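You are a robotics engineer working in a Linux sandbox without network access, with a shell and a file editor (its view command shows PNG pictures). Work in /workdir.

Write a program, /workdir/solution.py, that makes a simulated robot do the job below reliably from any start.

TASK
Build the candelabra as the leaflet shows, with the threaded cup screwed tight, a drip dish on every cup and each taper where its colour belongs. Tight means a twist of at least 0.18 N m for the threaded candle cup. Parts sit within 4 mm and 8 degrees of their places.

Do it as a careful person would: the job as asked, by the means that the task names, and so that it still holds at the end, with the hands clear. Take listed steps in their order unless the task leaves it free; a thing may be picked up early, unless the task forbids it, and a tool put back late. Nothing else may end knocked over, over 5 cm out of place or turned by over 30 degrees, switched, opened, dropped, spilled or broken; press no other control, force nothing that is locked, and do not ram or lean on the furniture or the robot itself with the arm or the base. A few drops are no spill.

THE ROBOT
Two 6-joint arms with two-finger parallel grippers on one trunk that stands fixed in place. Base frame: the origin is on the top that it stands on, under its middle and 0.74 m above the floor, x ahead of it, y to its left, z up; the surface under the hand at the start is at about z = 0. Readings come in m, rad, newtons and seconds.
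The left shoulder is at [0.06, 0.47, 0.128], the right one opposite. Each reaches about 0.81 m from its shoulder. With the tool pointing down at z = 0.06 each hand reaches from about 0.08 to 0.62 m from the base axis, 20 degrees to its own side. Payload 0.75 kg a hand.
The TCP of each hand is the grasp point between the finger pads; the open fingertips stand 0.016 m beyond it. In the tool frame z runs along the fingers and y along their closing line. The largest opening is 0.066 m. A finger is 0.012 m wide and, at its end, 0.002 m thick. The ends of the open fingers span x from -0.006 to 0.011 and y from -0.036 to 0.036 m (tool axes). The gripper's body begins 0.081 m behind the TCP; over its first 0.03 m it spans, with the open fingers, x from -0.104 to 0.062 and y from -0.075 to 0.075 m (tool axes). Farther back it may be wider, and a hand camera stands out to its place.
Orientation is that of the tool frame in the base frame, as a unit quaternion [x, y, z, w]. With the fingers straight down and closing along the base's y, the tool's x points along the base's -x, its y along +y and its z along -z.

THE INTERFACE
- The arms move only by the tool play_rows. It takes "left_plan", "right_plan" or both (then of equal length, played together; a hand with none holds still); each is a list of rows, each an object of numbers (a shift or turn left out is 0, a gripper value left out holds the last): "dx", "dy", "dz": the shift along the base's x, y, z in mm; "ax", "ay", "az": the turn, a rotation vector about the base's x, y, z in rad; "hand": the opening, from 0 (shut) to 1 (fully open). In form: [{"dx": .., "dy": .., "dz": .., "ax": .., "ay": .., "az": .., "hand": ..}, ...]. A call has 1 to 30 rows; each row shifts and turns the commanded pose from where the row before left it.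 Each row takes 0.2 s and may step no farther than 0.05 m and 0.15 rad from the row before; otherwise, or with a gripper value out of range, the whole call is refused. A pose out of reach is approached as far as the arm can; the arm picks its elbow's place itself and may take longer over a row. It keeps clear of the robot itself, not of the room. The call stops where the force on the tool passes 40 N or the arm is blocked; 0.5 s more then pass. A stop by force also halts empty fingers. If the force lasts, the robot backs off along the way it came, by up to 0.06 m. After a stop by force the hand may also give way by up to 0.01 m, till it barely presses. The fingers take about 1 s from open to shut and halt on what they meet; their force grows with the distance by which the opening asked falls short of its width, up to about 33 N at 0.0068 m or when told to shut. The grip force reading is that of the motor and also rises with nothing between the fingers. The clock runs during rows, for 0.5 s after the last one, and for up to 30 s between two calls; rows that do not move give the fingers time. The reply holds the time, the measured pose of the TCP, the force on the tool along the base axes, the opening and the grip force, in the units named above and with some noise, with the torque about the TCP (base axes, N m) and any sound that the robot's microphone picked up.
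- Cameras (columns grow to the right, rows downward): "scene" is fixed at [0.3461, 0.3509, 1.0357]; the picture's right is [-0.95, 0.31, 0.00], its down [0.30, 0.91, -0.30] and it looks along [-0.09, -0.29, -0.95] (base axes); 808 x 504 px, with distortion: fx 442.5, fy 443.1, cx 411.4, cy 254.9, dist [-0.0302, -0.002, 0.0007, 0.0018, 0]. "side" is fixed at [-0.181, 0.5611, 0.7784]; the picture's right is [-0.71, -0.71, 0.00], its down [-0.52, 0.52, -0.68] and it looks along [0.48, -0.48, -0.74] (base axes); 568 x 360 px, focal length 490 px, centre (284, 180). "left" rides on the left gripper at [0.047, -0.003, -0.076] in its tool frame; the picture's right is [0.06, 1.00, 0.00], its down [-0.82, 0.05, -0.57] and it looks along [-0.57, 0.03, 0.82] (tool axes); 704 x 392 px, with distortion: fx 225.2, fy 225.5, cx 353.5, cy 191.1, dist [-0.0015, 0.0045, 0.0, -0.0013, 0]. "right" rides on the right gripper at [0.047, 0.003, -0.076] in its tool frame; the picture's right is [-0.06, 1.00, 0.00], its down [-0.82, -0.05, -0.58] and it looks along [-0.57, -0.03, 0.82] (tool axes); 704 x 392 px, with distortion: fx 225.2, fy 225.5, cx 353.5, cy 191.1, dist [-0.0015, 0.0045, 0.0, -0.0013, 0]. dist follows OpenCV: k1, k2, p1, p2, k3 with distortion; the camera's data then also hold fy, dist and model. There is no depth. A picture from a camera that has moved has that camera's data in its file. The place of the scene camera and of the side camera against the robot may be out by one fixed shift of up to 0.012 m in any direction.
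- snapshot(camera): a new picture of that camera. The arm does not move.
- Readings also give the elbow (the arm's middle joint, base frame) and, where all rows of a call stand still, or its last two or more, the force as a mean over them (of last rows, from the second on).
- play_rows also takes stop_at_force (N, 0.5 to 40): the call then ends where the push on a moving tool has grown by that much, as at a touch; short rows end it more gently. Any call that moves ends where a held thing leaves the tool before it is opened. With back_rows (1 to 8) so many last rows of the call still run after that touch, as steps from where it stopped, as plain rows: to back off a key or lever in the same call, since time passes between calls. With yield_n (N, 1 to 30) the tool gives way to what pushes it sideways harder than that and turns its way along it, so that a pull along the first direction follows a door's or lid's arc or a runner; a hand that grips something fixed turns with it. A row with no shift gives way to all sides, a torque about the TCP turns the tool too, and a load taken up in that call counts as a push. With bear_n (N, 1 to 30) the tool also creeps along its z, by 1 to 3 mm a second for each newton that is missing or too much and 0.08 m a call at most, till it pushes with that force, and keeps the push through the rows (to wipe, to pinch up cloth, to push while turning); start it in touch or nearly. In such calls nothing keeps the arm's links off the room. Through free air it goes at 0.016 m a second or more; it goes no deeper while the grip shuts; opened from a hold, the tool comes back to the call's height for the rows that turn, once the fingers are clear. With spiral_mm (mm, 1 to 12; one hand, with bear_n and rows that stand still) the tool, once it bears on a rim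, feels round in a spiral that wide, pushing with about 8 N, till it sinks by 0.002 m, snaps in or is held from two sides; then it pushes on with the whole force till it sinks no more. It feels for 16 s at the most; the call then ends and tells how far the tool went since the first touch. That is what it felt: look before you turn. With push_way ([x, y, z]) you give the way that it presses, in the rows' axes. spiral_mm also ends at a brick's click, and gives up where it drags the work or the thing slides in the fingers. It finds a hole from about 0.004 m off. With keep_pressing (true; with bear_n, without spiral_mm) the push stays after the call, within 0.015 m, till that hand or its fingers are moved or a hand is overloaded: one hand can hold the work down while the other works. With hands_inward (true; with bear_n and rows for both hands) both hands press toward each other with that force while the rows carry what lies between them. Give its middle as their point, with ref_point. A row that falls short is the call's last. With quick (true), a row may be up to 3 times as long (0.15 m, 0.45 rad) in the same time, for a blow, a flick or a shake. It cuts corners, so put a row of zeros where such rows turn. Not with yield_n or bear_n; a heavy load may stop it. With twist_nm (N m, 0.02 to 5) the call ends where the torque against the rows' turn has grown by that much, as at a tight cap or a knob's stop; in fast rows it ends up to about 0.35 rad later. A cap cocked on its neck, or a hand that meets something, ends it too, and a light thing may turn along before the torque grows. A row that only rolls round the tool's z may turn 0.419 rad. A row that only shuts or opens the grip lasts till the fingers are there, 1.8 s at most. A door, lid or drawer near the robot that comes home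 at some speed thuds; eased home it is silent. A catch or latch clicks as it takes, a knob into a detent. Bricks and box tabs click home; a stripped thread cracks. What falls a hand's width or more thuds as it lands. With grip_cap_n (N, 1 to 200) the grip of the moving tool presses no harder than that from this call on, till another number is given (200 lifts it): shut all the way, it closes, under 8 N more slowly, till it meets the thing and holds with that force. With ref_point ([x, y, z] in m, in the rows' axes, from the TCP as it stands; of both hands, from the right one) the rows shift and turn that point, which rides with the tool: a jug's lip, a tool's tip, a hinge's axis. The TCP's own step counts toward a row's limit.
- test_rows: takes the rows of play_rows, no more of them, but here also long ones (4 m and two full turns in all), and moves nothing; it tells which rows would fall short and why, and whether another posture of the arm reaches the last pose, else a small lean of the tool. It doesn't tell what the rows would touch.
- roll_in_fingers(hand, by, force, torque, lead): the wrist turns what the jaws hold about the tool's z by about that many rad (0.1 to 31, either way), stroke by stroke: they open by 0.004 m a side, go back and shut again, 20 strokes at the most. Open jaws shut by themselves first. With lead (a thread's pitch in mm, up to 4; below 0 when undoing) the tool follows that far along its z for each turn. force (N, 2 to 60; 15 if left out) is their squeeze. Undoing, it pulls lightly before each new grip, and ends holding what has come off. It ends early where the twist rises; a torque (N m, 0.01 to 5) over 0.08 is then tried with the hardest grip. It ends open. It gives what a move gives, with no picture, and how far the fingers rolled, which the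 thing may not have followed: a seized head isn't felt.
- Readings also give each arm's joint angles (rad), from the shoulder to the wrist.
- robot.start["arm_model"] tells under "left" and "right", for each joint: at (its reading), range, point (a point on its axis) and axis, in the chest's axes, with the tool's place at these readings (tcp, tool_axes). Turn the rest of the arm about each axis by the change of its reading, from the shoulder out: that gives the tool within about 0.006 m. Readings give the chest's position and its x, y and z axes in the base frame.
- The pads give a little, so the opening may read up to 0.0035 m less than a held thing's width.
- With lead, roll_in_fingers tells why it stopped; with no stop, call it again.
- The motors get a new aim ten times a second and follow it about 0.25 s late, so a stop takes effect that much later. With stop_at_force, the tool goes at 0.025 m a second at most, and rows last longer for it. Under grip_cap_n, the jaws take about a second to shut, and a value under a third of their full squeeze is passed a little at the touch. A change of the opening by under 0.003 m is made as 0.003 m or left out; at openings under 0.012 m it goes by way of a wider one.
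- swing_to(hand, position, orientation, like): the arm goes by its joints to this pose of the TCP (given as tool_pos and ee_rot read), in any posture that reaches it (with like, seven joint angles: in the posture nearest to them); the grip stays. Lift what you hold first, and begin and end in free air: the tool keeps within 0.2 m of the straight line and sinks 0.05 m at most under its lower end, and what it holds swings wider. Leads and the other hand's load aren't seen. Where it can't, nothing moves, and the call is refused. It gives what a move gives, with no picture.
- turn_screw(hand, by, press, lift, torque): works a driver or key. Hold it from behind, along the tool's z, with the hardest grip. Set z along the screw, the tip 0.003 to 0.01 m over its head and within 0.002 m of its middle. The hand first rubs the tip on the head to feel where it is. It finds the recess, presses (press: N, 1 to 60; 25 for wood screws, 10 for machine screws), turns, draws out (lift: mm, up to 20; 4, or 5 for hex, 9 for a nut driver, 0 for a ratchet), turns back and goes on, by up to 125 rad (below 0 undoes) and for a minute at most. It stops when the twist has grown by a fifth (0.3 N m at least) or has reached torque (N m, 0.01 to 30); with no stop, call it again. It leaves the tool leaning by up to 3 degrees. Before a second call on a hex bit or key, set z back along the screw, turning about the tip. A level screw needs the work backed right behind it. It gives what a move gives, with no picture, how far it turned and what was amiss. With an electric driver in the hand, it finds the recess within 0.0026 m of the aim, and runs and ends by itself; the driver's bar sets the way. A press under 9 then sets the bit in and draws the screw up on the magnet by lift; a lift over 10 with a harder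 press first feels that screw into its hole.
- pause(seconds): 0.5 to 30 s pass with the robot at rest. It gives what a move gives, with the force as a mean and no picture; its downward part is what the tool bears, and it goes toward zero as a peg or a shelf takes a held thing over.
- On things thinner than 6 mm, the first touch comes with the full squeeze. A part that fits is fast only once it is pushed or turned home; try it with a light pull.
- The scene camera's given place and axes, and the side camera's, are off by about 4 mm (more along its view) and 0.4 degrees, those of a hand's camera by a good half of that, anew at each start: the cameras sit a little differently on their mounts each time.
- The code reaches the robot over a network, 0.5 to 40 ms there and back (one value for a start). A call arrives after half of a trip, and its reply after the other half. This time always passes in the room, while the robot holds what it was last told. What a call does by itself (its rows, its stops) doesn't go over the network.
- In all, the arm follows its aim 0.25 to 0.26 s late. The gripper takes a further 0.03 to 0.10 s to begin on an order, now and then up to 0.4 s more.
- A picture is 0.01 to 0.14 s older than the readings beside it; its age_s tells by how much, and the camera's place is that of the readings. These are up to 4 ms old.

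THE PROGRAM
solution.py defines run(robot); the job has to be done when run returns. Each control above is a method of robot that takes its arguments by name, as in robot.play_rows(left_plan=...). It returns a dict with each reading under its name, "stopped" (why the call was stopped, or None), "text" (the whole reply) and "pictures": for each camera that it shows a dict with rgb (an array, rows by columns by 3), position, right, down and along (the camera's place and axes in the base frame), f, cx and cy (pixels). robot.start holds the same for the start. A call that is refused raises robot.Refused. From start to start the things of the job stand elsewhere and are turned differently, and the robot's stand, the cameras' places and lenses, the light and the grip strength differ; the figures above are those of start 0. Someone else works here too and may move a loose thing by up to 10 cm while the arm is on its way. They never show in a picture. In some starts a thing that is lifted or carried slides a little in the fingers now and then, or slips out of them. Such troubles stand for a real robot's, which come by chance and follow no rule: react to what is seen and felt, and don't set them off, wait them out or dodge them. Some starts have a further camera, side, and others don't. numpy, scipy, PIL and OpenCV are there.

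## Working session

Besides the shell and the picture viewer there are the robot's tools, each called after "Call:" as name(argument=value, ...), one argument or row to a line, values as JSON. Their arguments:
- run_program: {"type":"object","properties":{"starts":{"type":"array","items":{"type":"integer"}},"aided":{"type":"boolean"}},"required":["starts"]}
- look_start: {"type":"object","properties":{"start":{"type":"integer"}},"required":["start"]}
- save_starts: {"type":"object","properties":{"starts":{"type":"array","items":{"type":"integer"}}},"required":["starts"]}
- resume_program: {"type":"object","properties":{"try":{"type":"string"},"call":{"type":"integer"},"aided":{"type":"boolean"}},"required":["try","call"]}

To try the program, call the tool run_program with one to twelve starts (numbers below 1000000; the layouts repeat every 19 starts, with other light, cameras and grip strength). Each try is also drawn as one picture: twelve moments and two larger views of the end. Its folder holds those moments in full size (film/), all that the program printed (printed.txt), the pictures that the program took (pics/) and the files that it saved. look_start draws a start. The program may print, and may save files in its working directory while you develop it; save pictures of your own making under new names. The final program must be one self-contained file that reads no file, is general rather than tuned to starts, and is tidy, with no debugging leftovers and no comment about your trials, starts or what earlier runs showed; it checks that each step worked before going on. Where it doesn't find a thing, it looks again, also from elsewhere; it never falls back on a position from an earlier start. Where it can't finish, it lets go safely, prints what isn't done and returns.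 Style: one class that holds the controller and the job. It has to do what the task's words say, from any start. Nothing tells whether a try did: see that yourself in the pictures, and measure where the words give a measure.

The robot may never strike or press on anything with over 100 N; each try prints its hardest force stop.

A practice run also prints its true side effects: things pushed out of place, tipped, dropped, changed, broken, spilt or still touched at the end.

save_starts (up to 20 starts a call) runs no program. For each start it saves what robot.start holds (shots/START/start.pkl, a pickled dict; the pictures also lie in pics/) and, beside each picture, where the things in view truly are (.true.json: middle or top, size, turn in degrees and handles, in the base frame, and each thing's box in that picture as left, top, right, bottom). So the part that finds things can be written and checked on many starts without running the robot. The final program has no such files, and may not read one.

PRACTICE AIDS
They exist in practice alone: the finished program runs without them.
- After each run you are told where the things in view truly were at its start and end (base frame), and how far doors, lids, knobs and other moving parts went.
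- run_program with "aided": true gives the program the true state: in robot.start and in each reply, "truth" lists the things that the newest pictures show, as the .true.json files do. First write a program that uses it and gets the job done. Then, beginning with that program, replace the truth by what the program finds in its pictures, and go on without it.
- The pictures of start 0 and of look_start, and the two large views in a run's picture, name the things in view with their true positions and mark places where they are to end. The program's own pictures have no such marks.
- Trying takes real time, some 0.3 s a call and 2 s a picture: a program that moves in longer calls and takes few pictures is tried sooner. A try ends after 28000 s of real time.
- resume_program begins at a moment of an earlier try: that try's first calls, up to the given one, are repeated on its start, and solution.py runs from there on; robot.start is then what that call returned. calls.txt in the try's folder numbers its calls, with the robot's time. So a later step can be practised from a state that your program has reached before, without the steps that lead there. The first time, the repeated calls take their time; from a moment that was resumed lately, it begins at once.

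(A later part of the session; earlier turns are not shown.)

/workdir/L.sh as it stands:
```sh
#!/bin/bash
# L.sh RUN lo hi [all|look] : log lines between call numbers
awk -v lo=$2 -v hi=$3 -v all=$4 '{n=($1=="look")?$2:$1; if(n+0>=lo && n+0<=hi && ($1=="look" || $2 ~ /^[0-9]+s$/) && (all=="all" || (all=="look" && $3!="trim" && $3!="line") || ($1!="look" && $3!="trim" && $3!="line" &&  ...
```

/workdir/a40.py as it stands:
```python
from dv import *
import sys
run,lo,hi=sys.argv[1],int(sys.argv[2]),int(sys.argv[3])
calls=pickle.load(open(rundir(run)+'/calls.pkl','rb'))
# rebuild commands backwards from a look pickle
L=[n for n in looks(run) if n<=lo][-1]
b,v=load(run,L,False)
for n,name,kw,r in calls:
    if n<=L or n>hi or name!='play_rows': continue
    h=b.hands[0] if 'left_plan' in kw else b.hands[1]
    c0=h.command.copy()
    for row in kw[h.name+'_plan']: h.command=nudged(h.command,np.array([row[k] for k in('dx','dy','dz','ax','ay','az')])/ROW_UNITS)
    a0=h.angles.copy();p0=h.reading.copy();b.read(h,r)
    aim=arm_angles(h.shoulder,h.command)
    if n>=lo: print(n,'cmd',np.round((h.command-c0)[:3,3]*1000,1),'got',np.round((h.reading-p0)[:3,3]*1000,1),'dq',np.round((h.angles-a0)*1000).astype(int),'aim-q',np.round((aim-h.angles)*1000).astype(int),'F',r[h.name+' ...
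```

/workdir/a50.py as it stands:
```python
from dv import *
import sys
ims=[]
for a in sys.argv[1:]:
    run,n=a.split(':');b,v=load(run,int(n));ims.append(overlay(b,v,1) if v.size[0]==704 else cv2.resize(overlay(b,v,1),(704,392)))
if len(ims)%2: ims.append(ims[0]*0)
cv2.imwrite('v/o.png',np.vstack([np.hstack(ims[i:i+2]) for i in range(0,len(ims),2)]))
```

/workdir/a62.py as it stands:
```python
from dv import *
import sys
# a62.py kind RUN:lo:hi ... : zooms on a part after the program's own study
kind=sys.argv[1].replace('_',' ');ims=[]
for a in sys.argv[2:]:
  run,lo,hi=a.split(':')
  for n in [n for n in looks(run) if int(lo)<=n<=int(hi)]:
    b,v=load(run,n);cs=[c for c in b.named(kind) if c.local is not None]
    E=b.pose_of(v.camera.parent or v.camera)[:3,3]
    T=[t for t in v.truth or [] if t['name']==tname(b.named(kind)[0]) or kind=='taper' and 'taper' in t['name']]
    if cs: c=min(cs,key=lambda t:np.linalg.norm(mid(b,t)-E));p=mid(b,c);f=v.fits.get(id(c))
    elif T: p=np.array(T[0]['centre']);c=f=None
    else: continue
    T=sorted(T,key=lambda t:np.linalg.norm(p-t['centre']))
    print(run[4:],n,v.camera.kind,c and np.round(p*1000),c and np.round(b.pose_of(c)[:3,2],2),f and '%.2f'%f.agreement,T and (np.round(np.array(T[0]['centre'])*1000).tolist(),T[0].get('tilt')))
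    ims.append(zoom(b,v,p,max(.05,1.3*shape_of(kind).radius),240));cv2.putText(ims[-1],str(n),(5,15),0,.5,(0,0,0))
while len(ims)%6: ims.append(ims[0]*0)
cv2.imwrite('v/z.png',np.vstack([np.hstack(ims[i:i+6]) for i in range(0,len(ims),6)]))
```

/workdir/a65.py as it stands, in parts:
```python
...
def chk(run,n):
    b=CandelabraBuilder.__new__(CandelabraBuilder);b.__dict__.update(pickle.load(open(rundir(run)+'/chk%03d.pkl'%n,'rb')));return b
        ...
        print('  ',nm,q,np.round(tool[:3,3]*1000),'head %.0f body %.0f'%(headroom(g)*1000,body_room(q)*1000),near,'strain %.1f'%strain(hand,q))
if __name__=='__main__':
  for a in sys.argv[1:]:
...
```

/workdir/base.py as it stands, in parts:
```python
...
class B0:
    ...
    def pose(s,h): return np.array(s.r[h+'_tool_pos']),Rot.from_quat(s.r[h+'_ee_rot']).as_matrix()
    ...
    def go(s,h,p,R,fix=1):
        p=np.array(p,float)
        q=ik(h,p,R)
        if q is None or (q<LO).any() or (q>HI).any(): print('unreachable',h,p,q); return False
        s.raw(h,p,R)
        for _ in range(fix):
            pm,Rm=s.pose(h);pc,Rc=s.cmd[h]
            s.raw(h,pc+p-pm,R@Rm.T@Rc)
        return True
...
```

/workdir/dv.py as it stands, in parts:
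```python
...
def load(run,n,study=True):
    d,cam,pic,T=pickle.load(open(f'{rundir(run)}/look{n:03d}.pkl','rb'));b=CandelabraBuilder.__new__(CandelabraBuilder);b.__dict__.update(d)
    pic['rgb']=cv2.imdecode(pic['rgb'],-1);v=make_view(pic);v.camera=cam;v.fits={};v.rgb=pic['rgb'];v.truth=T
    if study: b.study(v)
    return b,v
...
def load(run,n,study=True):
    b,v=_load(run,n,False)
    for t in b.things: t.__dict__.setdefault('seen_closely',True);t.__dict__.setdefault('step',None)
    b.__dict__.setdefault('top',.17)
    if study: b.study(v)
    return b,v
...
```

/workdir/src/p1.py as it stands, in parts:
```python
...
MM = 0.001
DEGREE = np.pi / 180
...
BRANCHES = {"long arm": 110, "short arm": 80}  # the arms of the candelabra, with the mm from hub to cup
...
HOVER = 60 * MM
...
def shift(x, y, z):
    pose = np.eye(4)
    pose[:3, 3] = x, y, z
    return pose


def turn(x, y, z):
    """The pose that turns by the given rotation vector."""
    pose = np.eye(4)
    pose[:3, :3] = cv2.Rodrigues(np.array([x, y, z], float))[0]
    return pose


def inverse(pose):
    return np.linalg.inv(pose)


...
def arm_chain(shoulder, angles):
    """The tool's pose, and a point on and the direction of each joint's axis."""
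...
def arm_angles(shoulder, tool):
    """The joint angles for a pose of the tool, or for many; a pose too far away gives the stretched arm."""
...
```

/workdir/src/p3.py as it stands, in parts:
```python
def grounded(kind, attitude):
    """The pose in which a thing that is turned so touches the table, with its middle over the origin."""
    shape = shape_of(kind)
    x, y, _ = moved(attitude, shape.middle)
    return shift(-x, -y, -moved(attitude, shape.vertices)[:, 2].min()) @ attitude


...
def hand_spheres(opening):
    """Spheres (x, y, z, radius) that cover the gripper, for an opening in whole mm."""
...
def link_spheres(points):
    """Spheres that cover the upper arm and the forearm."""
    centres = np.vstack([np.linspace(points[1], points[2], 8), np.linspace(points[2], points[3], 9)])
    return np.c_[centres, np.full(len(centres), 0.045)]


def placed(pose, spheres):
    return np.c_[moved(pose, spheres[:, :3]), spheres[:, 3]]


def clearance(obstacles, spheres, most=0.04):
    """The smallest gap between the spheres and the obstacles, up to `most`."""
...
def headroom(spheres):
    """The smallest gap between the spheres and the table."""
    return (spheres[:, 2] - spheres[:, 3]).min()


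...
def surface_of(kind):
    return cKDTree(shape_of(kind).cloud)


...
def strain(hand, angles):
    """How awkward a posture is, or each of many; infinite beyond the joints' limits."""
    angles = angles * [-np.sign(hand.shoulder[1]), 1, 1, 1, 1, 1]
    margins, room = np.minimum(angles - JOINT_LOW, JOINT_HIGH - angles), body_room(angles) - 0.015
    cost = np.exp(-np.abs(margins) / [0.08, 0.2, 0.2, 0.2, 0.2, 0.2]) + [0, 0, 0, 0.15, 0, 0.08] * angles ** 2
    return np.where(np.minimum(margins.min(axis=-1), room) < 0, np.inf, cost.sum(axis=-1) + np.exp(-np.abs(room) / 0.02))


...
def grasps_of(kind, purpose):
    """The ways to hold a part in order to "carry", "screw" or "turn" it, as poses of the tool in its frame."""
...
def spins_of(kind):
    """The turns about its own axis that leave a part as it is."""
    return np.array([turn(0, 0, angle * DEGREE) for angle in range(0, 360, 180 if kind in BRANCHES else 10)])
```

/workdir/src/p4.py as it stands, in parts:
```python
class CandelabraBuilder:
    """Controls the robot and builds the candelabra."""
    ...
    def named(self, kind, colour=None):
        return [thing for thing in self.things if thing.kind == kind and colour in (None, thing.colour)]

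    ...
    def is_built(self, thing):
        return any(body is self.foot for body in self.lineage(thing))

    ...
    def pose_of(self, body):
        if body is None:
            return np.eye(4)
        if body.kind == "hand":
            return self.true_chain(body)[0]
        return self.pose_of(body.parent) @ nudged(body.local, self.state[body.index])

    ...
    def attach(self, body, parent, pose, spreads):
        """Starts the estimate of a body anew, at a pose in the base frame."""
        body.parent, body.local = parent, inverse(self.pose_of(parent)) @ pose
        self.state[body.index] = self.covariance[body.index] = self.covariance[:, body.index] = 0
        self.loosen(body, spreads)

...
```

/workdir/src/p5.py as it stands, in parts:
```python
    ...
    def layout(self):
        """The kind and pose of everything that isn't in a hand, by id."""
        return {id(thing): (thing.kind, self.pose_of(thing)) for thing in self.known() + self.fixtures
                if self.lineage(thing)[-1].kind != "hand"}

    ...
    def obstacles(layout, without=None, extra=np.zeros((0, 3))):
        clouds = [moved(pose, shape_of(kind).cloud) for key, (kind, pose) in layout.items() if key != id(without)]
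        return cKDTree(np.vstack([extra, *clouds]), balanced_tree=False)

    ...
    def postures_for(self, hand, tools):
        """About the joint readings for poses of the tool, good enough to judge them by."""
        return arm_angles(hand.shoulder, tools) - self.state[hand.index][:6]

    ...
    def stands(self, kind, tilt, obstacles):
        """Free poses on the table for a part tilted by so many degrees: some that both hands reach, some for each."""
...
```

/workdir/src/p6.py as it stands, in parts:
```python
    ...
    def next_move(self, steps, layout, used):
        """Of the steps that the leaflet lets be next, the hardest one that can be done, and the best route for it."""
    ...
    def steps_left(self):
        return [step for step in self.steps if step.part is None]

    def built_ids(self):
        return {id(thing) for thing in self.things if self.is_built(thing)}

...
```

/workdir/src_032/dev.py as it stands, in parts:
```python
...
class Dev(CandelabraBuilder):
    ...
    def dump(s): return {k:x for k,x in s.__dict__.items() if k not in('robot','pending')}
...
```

```bash
cd /workdir; cat > a71.py <<'E'
# a71.py RUN:chk:kind  - why no route
from a65 import *
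def why(b,part,pose,purpose,ob,lift=HOVER,top=6):
    G=grasps_of(part.kind,purpose);rows=[]
    for side,h in enumerate(b.hands):
      for gi,g in enumerate(G):
        tools=pose@spins_of(part.kind)@g.pose
        st=sum(strain(h,b.postures_for(h,shift(0,0,z)@tools)) for z in (0,lift));sl=np.where(tools[:,2,2]<-.45,4*tools[:,2,1]**2,np.inf)
        for k in np.flatnonzero(st+sl<np.inf):
            t=tools[k];sw=np.vstack([placed(shift(0,0,z)@t,hand_spheres(g.opening)) for z in (0,.012,lift/2,lift)])
            links=link_spheres(arm_chain(h.shoulder,arm_angles(h.shoulder,t))[1])
            own=clearance(surface_of(part.kind),placed(inverse(pose),sw),.01);room=clearance(ob,np.vstack([sw,links]),.02);hd=min(headroom(sw)-.2*MM,headroom(sw[sw[:,3]>0])-2*MM)
            rows.append((min(own-2.5*MM,room-3*MM,hd),'%s g%d tilt%.0f az%.0f st%.1f sl%.1f own%.1f room%.1f head%.1f'%(h.name,gi,np.degrees(np.arccos(-t[2,2])),np.degrees(np.arctan2(t[1,2],t[0,2])),st[k],sl[k],own*1e3,room*1e3,hd*1e3)))
    rows.sort(key=lambda r:-r[0]);print(' ',purpose,len(rows),'reachable',sum(r[0]>0 for r in rows),'free')
    for r in rows[:top]: print('     ',r[1])
if __name__=='__main__':
  for a in sys.argv[1:]:
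    run,n,kind=a.split(':');b=chk(run,int(n));L=b.layout();kind=kind.replace('_',' ')
    for p in b.named(kind):
        if p.local is None or b.is_built(p): continue
        P=L[id(p)][1];print(a,np.round(P[:3,3]*1000),P[:3,2]);ob=b.obstacles(L,without=p)
        for pu in ('carry','turn')[int(P[2,2]<.9):]: why(b,p,P,pu,ob)
        st=[s for s in b.steps_left() if s.kind==kind][0];print('  seat');why(b,p,L[id(st.holder)][1]@st.place,'screw' if kind=='cup' else 'carry',ob,st.lift,3)
        print('  stands',[np.round(s[:2,3]*100).astype(int).tolist() for s in b.stands(kind,0,ob)][:14])
E
python a71.py 032_start5:135:collar 032_start17:160:cup 032_start15:55:long_arm; ls runs/032_start17/film
```

```text
032_start17:160:cup [374. 181.  19.] [ 0.84  0.55 -0.  ]
  turn 232 reachable 66 free
      left g32 tilt10 az-58 st0.2 sl0.0 own10.0 room20.0 head7.7
      left g32 tilt0 az-130 st0.1 sl0.0 own10.0 room20.0 head8.6
      left g32 tilt10 az125 st0.2 sl0.0 own10.0 room20.0 head8.1
      left g32 tilt30 az124 st0.9 sl0.0 own10.0 room12.4 head8.0
      left g33 tilt0 az-130 st2.9 sl0.0 own10.0 room20.0 head8.6
      left g33 tilt30 az-57 st2.2 sl0.0 own10.0 room20.0 head8.0
  seat
  screw 0 reachable 0 free
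  stands [[32, 14], [48, -4], [38, 12], [38, 18], [52, -30], [54, -2], [26, 16], [28, -2], [32, 20], [52, -36], [36, 26], [46, -38]]
00_0s.png
01_15s.png
02_28s.png
03_47s.png
04_74s.png
05_120s.png
06_135s.png
07_159s.png
08_188s.png
09_222s.png
10_247s.png
11_281s.png
```

```bash
cd /workdir; ls runs/032_start15/chk* runs/032_start5/chk* | xargs -n1 basename | tr '\n' ' '; python a71.py 032_start5:106:collar; ./L.sh 032_start15 30 62 look; python a62.py long_arm 032_start15:36:62 032_start7:36:56
```

```text
chk023.pkl chk032.pkl chk046.pkl chk051.pkl chk054.pkl chk055.pkl chk059.pkl chk060.pkl chk061.pkl chk022.pkl chk031.pkl chk071.pkl chk105.pkl chk135.pkl chk138.pkl chk139.pkl chk140.pkl chk141.pkl chk142.pkl chk143.pkl 32 84s CHK
 look 32 right: foo+87 lon+82 sho+90 bea+94 col+81 pos+90 MISSING leaflet
32 84s arrange [0.0, 0.0, 0.0] 0 95.77 0.73
32 84s arrange [0.0, 0.0, 0.0] 1 inf 0.73
32 84s CHK
32 84s leg long arm left 2 2.11 0.07
 look 38 left: lon+80 sho+82 cup!54 MISSING leaflet
 look 40 left: lon+73 sho+81 cup!55 MISSING leaflet
42 133s grip long arm 27.80
 look 44 left: lon+72 sho+80 MISSING leaflet
46 139s accept stopped in row 13 (left hand): the held thing left the tool; the commanded pose is now the measured one
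46 139s TROUBLE the long arm slipped out of the fingers
46 139s CHK
 look 47 left: foo+92 sho+86 bea+82 MISSING leaflet,long arm
 look 51 left: foo+60 sho+79 bea+77 MISSING leaflet,long arm
51 151s TROUBLE no long arm can be brought to its place
51 151s CHK
 look 54 left: foo+85 sho+69 tap+100 tap+100 tap+100 rac+85 dis+78 dis+64 dis+71 MISSING leaflet,long arm
54 161s TROUBLE no long arm can be brought to its place
54 161s CHK
 look 55 left: foo!18 sho!31 tap!13 tap!49 tap!63 rac+66 dis!52 dis!55 dis!50 MISSING leaflet,long arm
55 161s TROUBLE no long arm can be brought to its place
55 161s CHK
 look 56 left: foo!18 sho!34 tap!18 tap!41 tap!44 rac+65 dis!37 dis!47 dis!32 MISSING leaflet,long arm
 look 59 left: foo+85 sho+66 tap+97 tap+100 rac+86 dis+62 dis+69 dis+65 MISSING leaflet,long arm
59 179s TROUBLE no long arm can be brought to its place
59 179s CHK
 look 60 left: foo!28 sho!21 tap!18 tap!9 tap!0 rac+92 dis!47 dis+58 dis!44 MISSING leaflet,long arm
60 179s TROUBLE no long arm can be brought to its place
60 179s CHK
 look 61 left: foo!18 sho!29 tap!18 tap!6 tap!0 rac+95 dis!45 dis+62 dis!40 MISSING leaflet,long arm
61 179s TROUBLE no long arm can be brought to its place
61 179s CHK
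 look 62 left: foo!22 sho!30 tap!15 tap!6 tap!0 rac+69 dis!50 dis+56 dis!41 MISSING leaflet,long arm
62 179s TROUBLE no long arm can be brought to its place
62 179s Traceback (most recent call last):
62 179s real 453 cpu 95
start15 38 left [124. 325.  23.] [-0. -0.  1.] 0.80 ([127.0, 325.0, 23.0], 0)
start15 40 left [124. 325.  23.] [-0. -0.  1.] 0.73 ([127.0, 325.0, 23.0], 0)
start15 44 left [125. 325.  80.] [-0.02  0.01  1.  ] 0.72 ([128.0, 324.0, 81.0], 1)
start15 47 left None None None ([174.0, 268.0, 19.0], 86)
start15 51 left None None None ([174.0, 268.0, 19.0], 86)
start15 54 left None None None ([174.0, 268.0, 19.0], 86)
start15 55 left None None None ([174.0, 268.0, 19.0], 86)
start15 56 left None None None ([174.0, 268.0, 19.0], 86)
start15 59 left None None None ([174.0, 268.0, 19.0], 86)
start15 60 left None None None ([174.0, 268.0, 19.0], 86)
start15 61 left None None None ([174.0, 268.0, 19.0], 86)
start15 62 left None None None ([174.0, 268.0, 19.0], 86)
start7 39 left [ 13. 217.  23.] [0. 0. 1.] 0.81 ([13.0, 217.0, 23.0], 0)
start7 41 left [ 13. 217.  23.] [0. 0. 1.] 0.73 ([13.0, 217.0, 23.0], 0)
start7 45 left [ 16. 215.  82.] [-0.02 -0.    1.  ] 0.75 ([16.0, 214.0, 83.0], 1)
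start7 49 left [456.  82.  80.] [ 0.01 -0.01  1.  ] 0.83 ([455.0, 80.0, 78.0], 1)
start7 56 left [461.  79.  23.] [-0.  0.  1.] 0.82 ([460.0, 77.0, 23.0], 0)Traceback (most recent call last):
  File "/workdir/a71.py", line 18, in <module>
    run,n,kind=a.split(':');b=chk(run,int(n));L=b.layout();kind=kind.replace('_',' ')
                              ~~~^^^^^^^^^^^^
  File "/workdir/a65.py", line 6, in chk
    b=CandelabraBuilder.__new__(CandelabraBuilder);b.__dict__.update(pickle.load(open(rundir(run)+'/chk%03d.pkl'%n,'rb')));return b
                                                                                 ~~~~^^^^^^^^^^^^^^^^^^^^^^^^^^^^^^^^^^^
FileNotFoundError: [Errno 2] No such file or directory: '/workdir/runs/032_start5/chk106.pkl'
```

View /workdir/v/z.png

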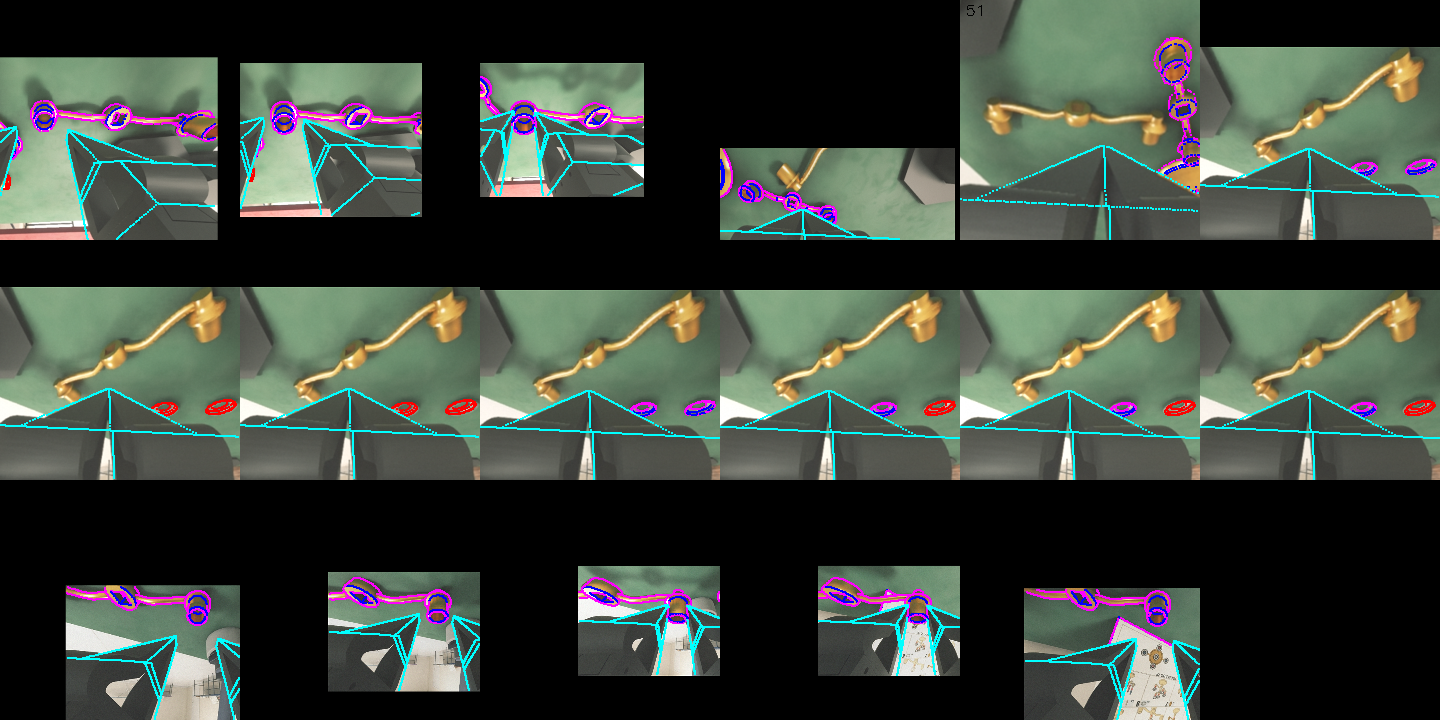

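```bash
cd /workdir; python a71.py 032_start5:105:collar; python a50.py 032_start5:12 032_start5:138 032_start15:51 032_start17:160; cat > a72.py <<'E'
from a71 import *
b=chk('032_start15',46);p=b.named('long arm')[0]
for sg in (1,-1):
    P=shift(.174,.268,0)@turn(0,0,168*DEGREE)@grounded('long arm',turn(sg*85*DEGREE,0,0));print(P[:3,2])
    b.attach(p,None,P,np.zeros(6));L=b.layout();ob=b.obstacles(L,without=p);why(b,p,P,'turn',ob)
    st,r=b.next_move(b.steps_left(),L,b.built_ids());print(r and [(l.hand.name,round(l.cost,1)) for l in r])
E
python a72.py
```

```text
032_start5:105:collar [472.  34.  -0.] [-0.  0.  1.]
  carry 123 reachable 0 free
      right g4 tilt40 az70 st1.0 sl0.0 own9.8 room-0.7 head-0.4
      right g3 tilt27 az90 st2.1 sl0.0 own9.9 room-0.8 head0.4
      left g4 tilt40 az-0 st0.9 sl0.0 own9.9 room-1.1 head-0.4
      left g2 tilt15 az-90 st1.0 sl0.0 own10.0 room-1.7 head1.3
      left g6 tilt52 az-0 st1.3 sl0.0 own10.0 room-2.0 head-0.7
      left g2 tilt15 az-20 st0.7 sl0.0 own10.0 room-2.0 head1.3
  turn 288 reachable 0 free
      left g1 tilt35 az-20 st0.7 sl0.0 own6.0 room-0.1 head1.3
      left g4 tilt55 az-0 st1.5 sl0.0 own10.0 room-0.1 head-3.1
      left g17 tilt35 az-30 st2.0 sl0.0 own5.7 room-0.3 head2.7
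      left g0 tilt35 az-20 st0.7 sl0.0 own9.8 room-0.4 head-0.1
      left g16 tilt35 az-10 st1.2 sl0.0 own9.7 room-0.4 head1.2
      left g16 tilt35 az-30 st2.0 sl0.0 own9.7 room-0.7 head1.2
  seat
  carry 213 reachable 213 free
      left g1 tilt0 az-132 st0.4 sl0.0 own10.0 room20.0 head151.1
      left g1 tilt0 az-132 st2.8 sl0.0 own10.0 room20.0 head151.1
      left g1 tilt0 az-132 st0.8 sl0.0 own10.0 room20.0 head151.1
  stands [[30, -6], [24, -2], [32, -12], [44, 24], [54, -28], [18, 0], [36, 0], [48, 4], [44, 30], [54, -34], [38, 28], [54, -22]]
[0.21 0.97 0.09]
  turn 30 reachable 13 free
      left g50 tilt26 az129 st0.2 sl0.3 own4.6 room12.8 head8.5
      left g13 tilt26 az129 st1.3 sl0.3 own4.3 room20.0 head7.8
      left g11 tilt26 az27 st2.5 sl0.3 own4.1 room20.0 head8.5
      left g26 tilt26 az129 st0.5 sl0.3 own3.9 room20.0 head8.5
      left g12 tilt17 az78 st1.1 sl0.3 own3.8 room20.0 head9.4
      left g27 tilt17 az78 st2.0 sl0.3 own3.8 room20.0 head9.4
None
[-0.21 -0.97  0.09]
  turn 23 reachable 8 free
      left g35 tilt26 az-153 st0.3 sl0.3 own4.7 room18.2 head8.5
      left g3 tilt45 az78 st0.4 sl0.0 own7.6 room5.1 head5.0
      left g11 tilt26 az-153 st1.3 sl0.3 own4.1 room20.0 head8.5
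      left g14 tilt32 az119 st0.6 sl0.7 own4.1 room20.0 head7.4
      left g49 tilt32 az119 st1.3 sl0.7 own3.4 room20.0 head6.6
      left g40 tilt32 az37 st2.5 sl0.7 own3.1 room20.0 head6.6
[('left', np.float64(4.9)), ('left', np.float64(1.5))]
```

View /workdir/v/o.png

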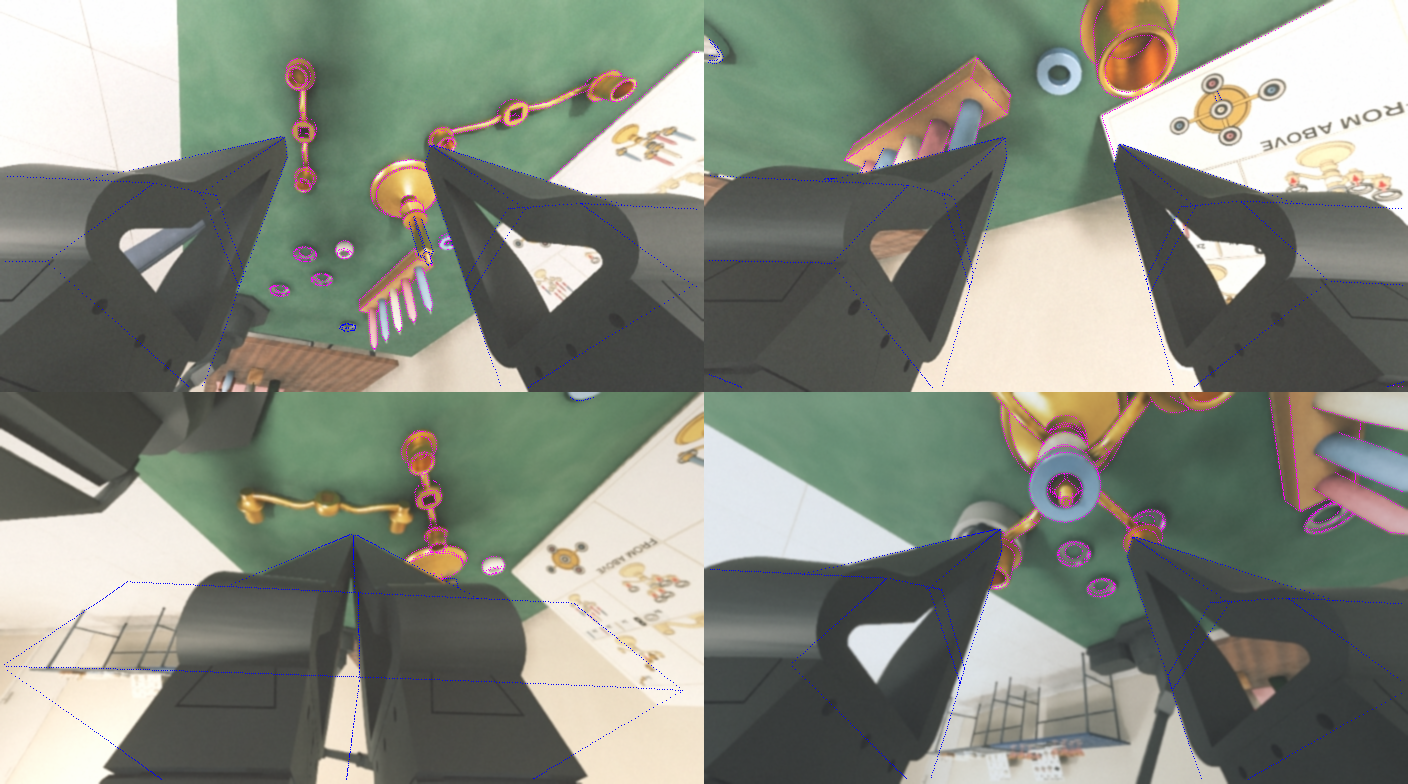

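```bash
cd /workdir; cat > a73.py <<'E'
from a71 import *
for n in (31,105):
  b=chk('032_start5',n);L=b.layout();p=b.named('collar')[0];P=L[id(p)][1]
  print(n,'leaflet',np.round(b.pose_of(b.named('leaflet')[0])[:3,3]*1000),np.degrees(np.arctan2(*b.pose_of(b.named('leaflet')[0])[1::-1,0])),pickle.load(open('leaf.pkl','rb'))[5][:3,3])
  why(b,p,P,'carry',b.obstacles(L,p),top=3)
  for k,(kind,pose) in L.items():
    if np.linalg.norm(pose[:2,3]-P[:2,3])<.25 and k!=id(p) and (kind in('leaflet','taper') or n==105 and kind in BRANCHES):
        print('without',kind,np.round(pose[:2,3]*1000));why(b,p,P,'carry',b.obstacles({a:e for a,e in L.items() if a!=k},p),top=1)
E
python a73.py
```

```text
Traceback (most recent call last):
  File "/workdir/a73.py", line 4, in <module>
    print(n,'leaflet',np.round(b.pose_of(b.named('leaflet')[0])[:3,3]*1000),np.degrees(np.arctan2(*b.pose_of(b.named('leaflet')[0])[1::-1,0])),pickle.load(open('leaf.pkl','rb'))[5][:3,3])
                                                                                                                                               ~~~~~~~~~~~~~~~~~~~~~~~~~~~~~~~~~~^^^
KeyError: 5
```

```bash
cd /workdir; sed -i "s/,pickle.load(open('leaf.pkl','rb'))\[5\]\[:3,3\])/)/" a73.py; python a73.py; python - <<'E'
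from a65 import *
L=pickle.load(open('leaf.pkl','rb'));print(sorted(L))
for r in ('031','032'):
  for d in sorted(glob.glob(f'runs/{r}_*')):
    s=int(d.split('start')[1]);b=CandelabraBuilder.__new__(CandelabraBuilder);b.__dict__.update(pickle.load(open(d+'/end.pkl','rb')));l=b.named('leaflet')[0]
    if l.local is not None:
        P=b.pose_of(l);print(r,s,np.round(P[:3,3]*1000),'%.0f'%np.degrees(np.arctan2(P[1,0],P[0,0])),s in L and np.round(L[s][:2,3]*1000));L[s]=P
    else: print(r,s,'missing')
pickle.dump(L,open('leaf2.pkl','wb'));print(sorted(L))
E
```

```text
31 leaflet [546. 251.   0.] -0.17026425156515318
  carry 125 reachable 29 free
      left g0 tilt20 az-60 st3.3 sl0.0 own9.8 room20.0 head1.7
      left g0 tilt20 az-70 st2.0 sl0.0 own9.8 room20.0 head1.7
      left g0 tilt20 az-80 st1.6 sl0.0 own9.9 room20.0 head1.7
without leaflet [546. 251.]
  carry 125 reachable 29 free
      left g0 tilt20 az-60 st3.3 sl0.0 own9.8 room20.0 head1.7
without taper [ 430. -100.]
  carry 125 reachable 29 free
      left g0 tilt20 az-60 st3.3 sl0.0 own9.8 room20.0 head1.7
without taper [ 417. -202.]
  carry 125 reachable 29 free
      left g0 tilt20 az-60 st3.3 sl0.0 own9.8 room20.0 head1.7
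without taper [434. -47.]
  carry 125 reachable 52 free
      left g0 tilt20 az-60 st3.3 sl0.0 own9.8 room20.0 head1.7
without taper [ 425. -152.]
  carry 125 reachable 29 free
      left g0 tilt20 az-60 st3.3 sl0.0 own9.8 room20.0 head1.7
105 leaflet [550. 252.   0.] -0.4904619976982385
  carry 123 reachable 0 free
      right g4 tilt40 az70 st1.0 sl0.0 own9.8 room-0.7 head-0.4
      right g3 tilt27 az90 st2.1 sl0.0 own9.9 room-0.8 head0.4
      left g4 tilt40 az-0 st0.9 sl0.0 own9.9 room-1.1 head-0.4
without leaflet [550. 252.]
  carry 123 reachable 0 free
      left g6 tilt52 az-120 st2.2 sl0.0 own9.6 room0.5 head-0.7
without long arm [308. 120.]
  carry 123 reachable 28 free
      left g0 tilt20 az-60 st3.3 sl0.0 own9.8 room20.0 head1.7
without taper [ 431. -101.]
  carry 123 reachable 0 free
      right g3 tilt27 az90 st2.1 sl0.0 own9.9 room-0.8 head0.4
without taper [ 419. -203.]
  carry 123 reachable 0 free
      right g4 tilt40 az70 st1.0 sl0.0 own9.8 room-0.7 head-0.4
without taper [435. -47.]
  carry 123 reachable 6 free
      right g3 tilt27 az90 st2.1 sl0.0 own9.9 room16.5 head0.4
without taper [ 426. -152.]
  carry 123 reachable 0 free
      right g4 tilt40 az70 st1.0 sl0.0 own9.8 room-0.7 head-0.4
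[0, 3, 4, 6, 7, 9, 10, 11, 12, 13, 14, 15, 16, 17, 18]
031 0 [553. 244.   0.] 4 [592. 166.]
031 1 [550. 326.  -0.] 0 False
031 10 [551. 307.   0.] -0 [552. 306.]
031 11 [502. 401.   0.] 0 [490. 383.]
031 12 [523. 265.   0.] 3 [522. 254.]
031 13 [486. 407.   0.] -8 [487. 408.]
031 4 [547. 230.   0.] 1 [553. 237.]
031 5 [549. 250.  -0.] 0 False
031 6 [515. 173.   0.] 1 [511. 163.]
031 7 [488. 338.  -0.] -3 [492. 344.]
031 8 missing
031 9 [542. 116.   0.] 2 [611. -17.]
032 11 [504. 397.   0.] -0 [502. 401.]
032 14 [556. 246.   0.] 3 [561. 238.]
032 15 missing
032 16 [542. 261.   0.] 3 [545. 264.]
032 17 [471. 269.   0.] 1 [458. 267.]
032 18 [531. 220.   0.] -6 [590. 161.]
032 2 [ 263. -597.   -0.] -16 False
032 3 [498. 321.   0.] -9 [504. 317.]
032 4 [547. 229.   0.] 1 [547. 230.]
032 5 [549. 249.   0.] 0 [549. 250.]
032 6 [517. 175.   0.] 2 [515. 173.]
032 7 [490. 345.   0.] -2 [488. 338.]
[0, 1, 2, 3, 4, 5, 6, 7, 9, 10, 11, 12, 13, 14, 15, 16, 17, 18]
```

```bash
cd /workdir; cp leaf2.pkl leaf.pkl; ./L.sh 032_start3 104 160 look | cut -c1-150; python a40.py 032_start3 109 116
```

```text
 look 104 left: foo+87 lon+91 tap+91 tap+91 rac+94 dis+85 dis+80 dis+95 pos+94
104 247s looked 1 [0.0 -0.3 0.0 | -0.0 -0.1 -1.8]
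 look 107 left: foo+88 lon+73 tap+90 tap+97 tap+100 tap+89 tap+97 rac+65 dis+73 dis+73 dis+91 pos+84
107 251s left [-0.378, -0.118, 0.066]
107 251s CHK
108 253s leg bead left 1 3.05 46.00
 look 112 left: foo+86 lon+68 bea+77 tap+100 tap+86 rac+87 dis!83 pos+92
 look 114 left: foo!54 lon!54 bea+79 tap!16 rac+90 dis!94 pos+87
116 268s accept stopped in row 3 (left hand): the force on the tool passed its limit at 53 N (the readings are from after the stop); the commanded pos
116 268s TROUBLE the left arm was stopped on its way
116 268s CHK
117 269s leg bead left 1 3.73 51.80
 look 120 left: foo+73 lon+66 sho!2 bea+70 dis!70
123 277s TROUBLE something is in the left hand's way
123 277s CHK
124 278s leg bead left 1 4.69 51.80
 look 127 left: foo+83 lon+82 bea+72 tap+64 dis!86 dis!68
 look 129 left: foo!47 lon+65 sho!30 bea+78 tap!23 rac+98 dis+89 dis!94 pos+82
130 286s accept stopped in row 3 (left hand): the force on the tool passed its limit at 40 N (the readings are from after the stop); the commanded pos
130 286s TROUBLE the left arm was stopped on its way
130 286s CHK
131 287s leg bead left 1 5.17 51.76
 look 134 left: foo+62 lon+71 sho!12 bea+67 dis!71
137 296s TROUBLE something is in the left hand's way
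137 296s CHK
138 297s leg bead left 1 5.98 45.79
 look 141 left: foo+87 lon+74 bea+76 tap+88 tap+76 rac+91 dis!73 pos+92
 look 143 left: foo!52 lon+57 bea+79 tap!24 rac+93 dis!98 pos+79
145 307s accept stopped in row 3 (left hand): the force on the tool passed its limit at 42 N (the readings are from after the stop); the commanded pos
145 307s TROUBLE the left arm was stopped on its way
145 307s CHK
146 308s leg bead left 1 6.32 51.71
 look 149 left: foo+71 lon+77 sho!13 bea+70 dis!76
 look 151 left: foo!42 lon+65 sho!13 bea+74 dis!95
153 320s grip bead 36.40
 look 155 left: foo+71 lon+81 sho!13 bea+85 dis+82
 look 159 left: lon+82 bea+91 tap+100 tap+91 tap+98 tap+100 tap+100 rac+94 dis+72 dis+82 pos+96
110 cmd [  18.1  141.6 -118.8] got [ 19.7 146.1 -92.9] dq [ 610  -50  511 -824   74 2253] aim-q [ -4  -9  14 -10 -13   7] F [0.5, -1.2, 2.8]
111 cmd [-15.7  -6.2 -40.1] got [-15.4  -6.3 -39.2] dq [   3   71  103 -130  -78  302] aim-q [-5 -3 10 -9 -8 10] F [-0.3, -0.8, 2.9]
113 cmd [ -4.5  -2.9 -42.2] got [ -5.1  -3.5 -42.4] dq [-13  98  34 -47 -79 109] aim-q [ -5  -5  10  -5 -10   7] F [0.4, 0.0, 2.3]
115 cmd [  2.8   2.6 -19.9] got [ 2.1 -1.9 -4.3] dq [  5  12   8 -30 -17   8] aim-q [ -1  30  11   8 -31  45] F [-5.2, 7.4, 31.1]
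116 cmd [ -2.3   2.  -15. ] got [ 0.3 -0.8 -0.1] dq [  0   0   1  -6  -3 -15] aim-q [ -7  64  12  22 -50  97] F [-1.7, 0.0, 1.5]
```

```bash
cd /workdir; python a50.py 032_start3:114 032_start3:121 032_start3:128 032_start3:151; python -c "
import pickle
c=pickle.load(open('runs/032_start3/calls.pkl','rb'))
for n in (116,122,123,130,145): print(n,c[n-1][3].get('stopped'),c[n-1][3].get('left_wrist_force'),c[n-1][3].get('left_tool_pos'),c[n-1][3]['text'][:200].replace('\n',' '))"
```

```text
116 stopped in row 3 (left hand): the force on the tool passed its limit at 53 N (the readings are from after the stop); the commanded pose is now the measured one [-1.7, 0.0, 1.5] [0.2814, 0.1692, 0.032] time_s: 267.5 left_tool_pos: [0.2814, 0.1692, 0.032] left_ee_rot: [0.817, 0.422, -0.36, 0.159] left_wrist_force: [-1.7, 0.0, 1.5] left_ft_torque: [0.14, -0.14, 0.12] left_finger_gap: 0.0587 left_gripp
122 None [-9.8, 6.0, 26.8] [0.2815, 0.1681, 0.0449] time_s: 275.9 left_tool_pos: [0.2815, 0.1681, 0.0449] left_ee_rot: [0.882, 0.185, -0.429, 0.061] left_wrist_force: [-9.8, 6.0, 26.8] left_ft_torque: [1.33, -0.09, 0.22] left_finger_gap: 0.0595 left_gr
123 None [0.7, -0.5, 4.7] [0.2818, 0.1679, 0.0443] time_s: 276.8 left_tool_pos: [0.2818, 0.1679, 0.0443] left_ee_rot: [0.882, 0.185, -0.429, 0.06] left_wrist_force: [0.7, -0.5, 4.7] left_ft_torque: [0.24, -0.03, -0.03] left_finger_gap: 0.0587 left_gri
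130 stopped in row 3 (left hand): the force on the tool passed its limit at 40 N (the readings are from after the stop); the commanded pose is now the measured one [0.8, 0.5, 0.9] [0.2815, 0.1682, 0.0382] time_s: 285.9 left_tool_pos: [0.2815, 0.1682, 0.0382] left_ee_rot: [0.832, 0.339, -0.417, 0.14] left_wrist_force: [0.8, 0.5, 0.9] left_ft_torque: [0.03, 0.03, -0.05] left_finger_gap: 0.0587 left_gripp
145 stopped in row 3 (left hand): the force on the tool passed its limit at 42 N (the readings are from after the stop); the commanded pose is now the measured one [-2.2, 0.2, 0.5] [0.2825, 0.1709, 0.0317] time_s: 306.7 left_tool_pos: [0.2825, 0.1709, 0.0317] left_ee_rot: [0.819, 0.421, -0.356, 0.158] left_wrist_force: [-2.2, 0.2, 0.5] left_ft_torque: [0.09, -0.15, 0.15] left_finger_gap: 0.0588 left_griTraceback (most recent call last):
  File "/workdir/a50.py", line 5, in <module>
    run,n=a.split(':');b,v=load(run,int(n));ims.append(overlay(b,v,1) if v.size[0]==704 else cv2.resize(overlay(b,v,1),(704,392)))
                           ~~~~^^^^^^^^^^^^
  File "/workdir/dv.py", line 46, in load
    b,v=_load2(run,n,False)
        ~~~~~~^^^^^^^^^^^^^
  File "/workdir/dv.py", line 39, in load
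    b,v=_load(run,n,False)
        ~~~~~^^^^^^^^^^^^^
  File "/workdir/dv.py", line 21, in load
    d,cam,pic,T=pickle.load(open(f'{rundir(run)}/look{n:03d}.pkl','rb'));b=CandelabraBuilder.__new__(CandelabraBuilder);b.__dict__.update(d)
                            ~~~~^^^^^^^^^^^^^^^^^^^^^^^^^^^^^^^^^^^^^^^
FileNotFoundError: [Errno 2] No such file or directory: '/workdir/runs/032_start3/look121.pkl'
```

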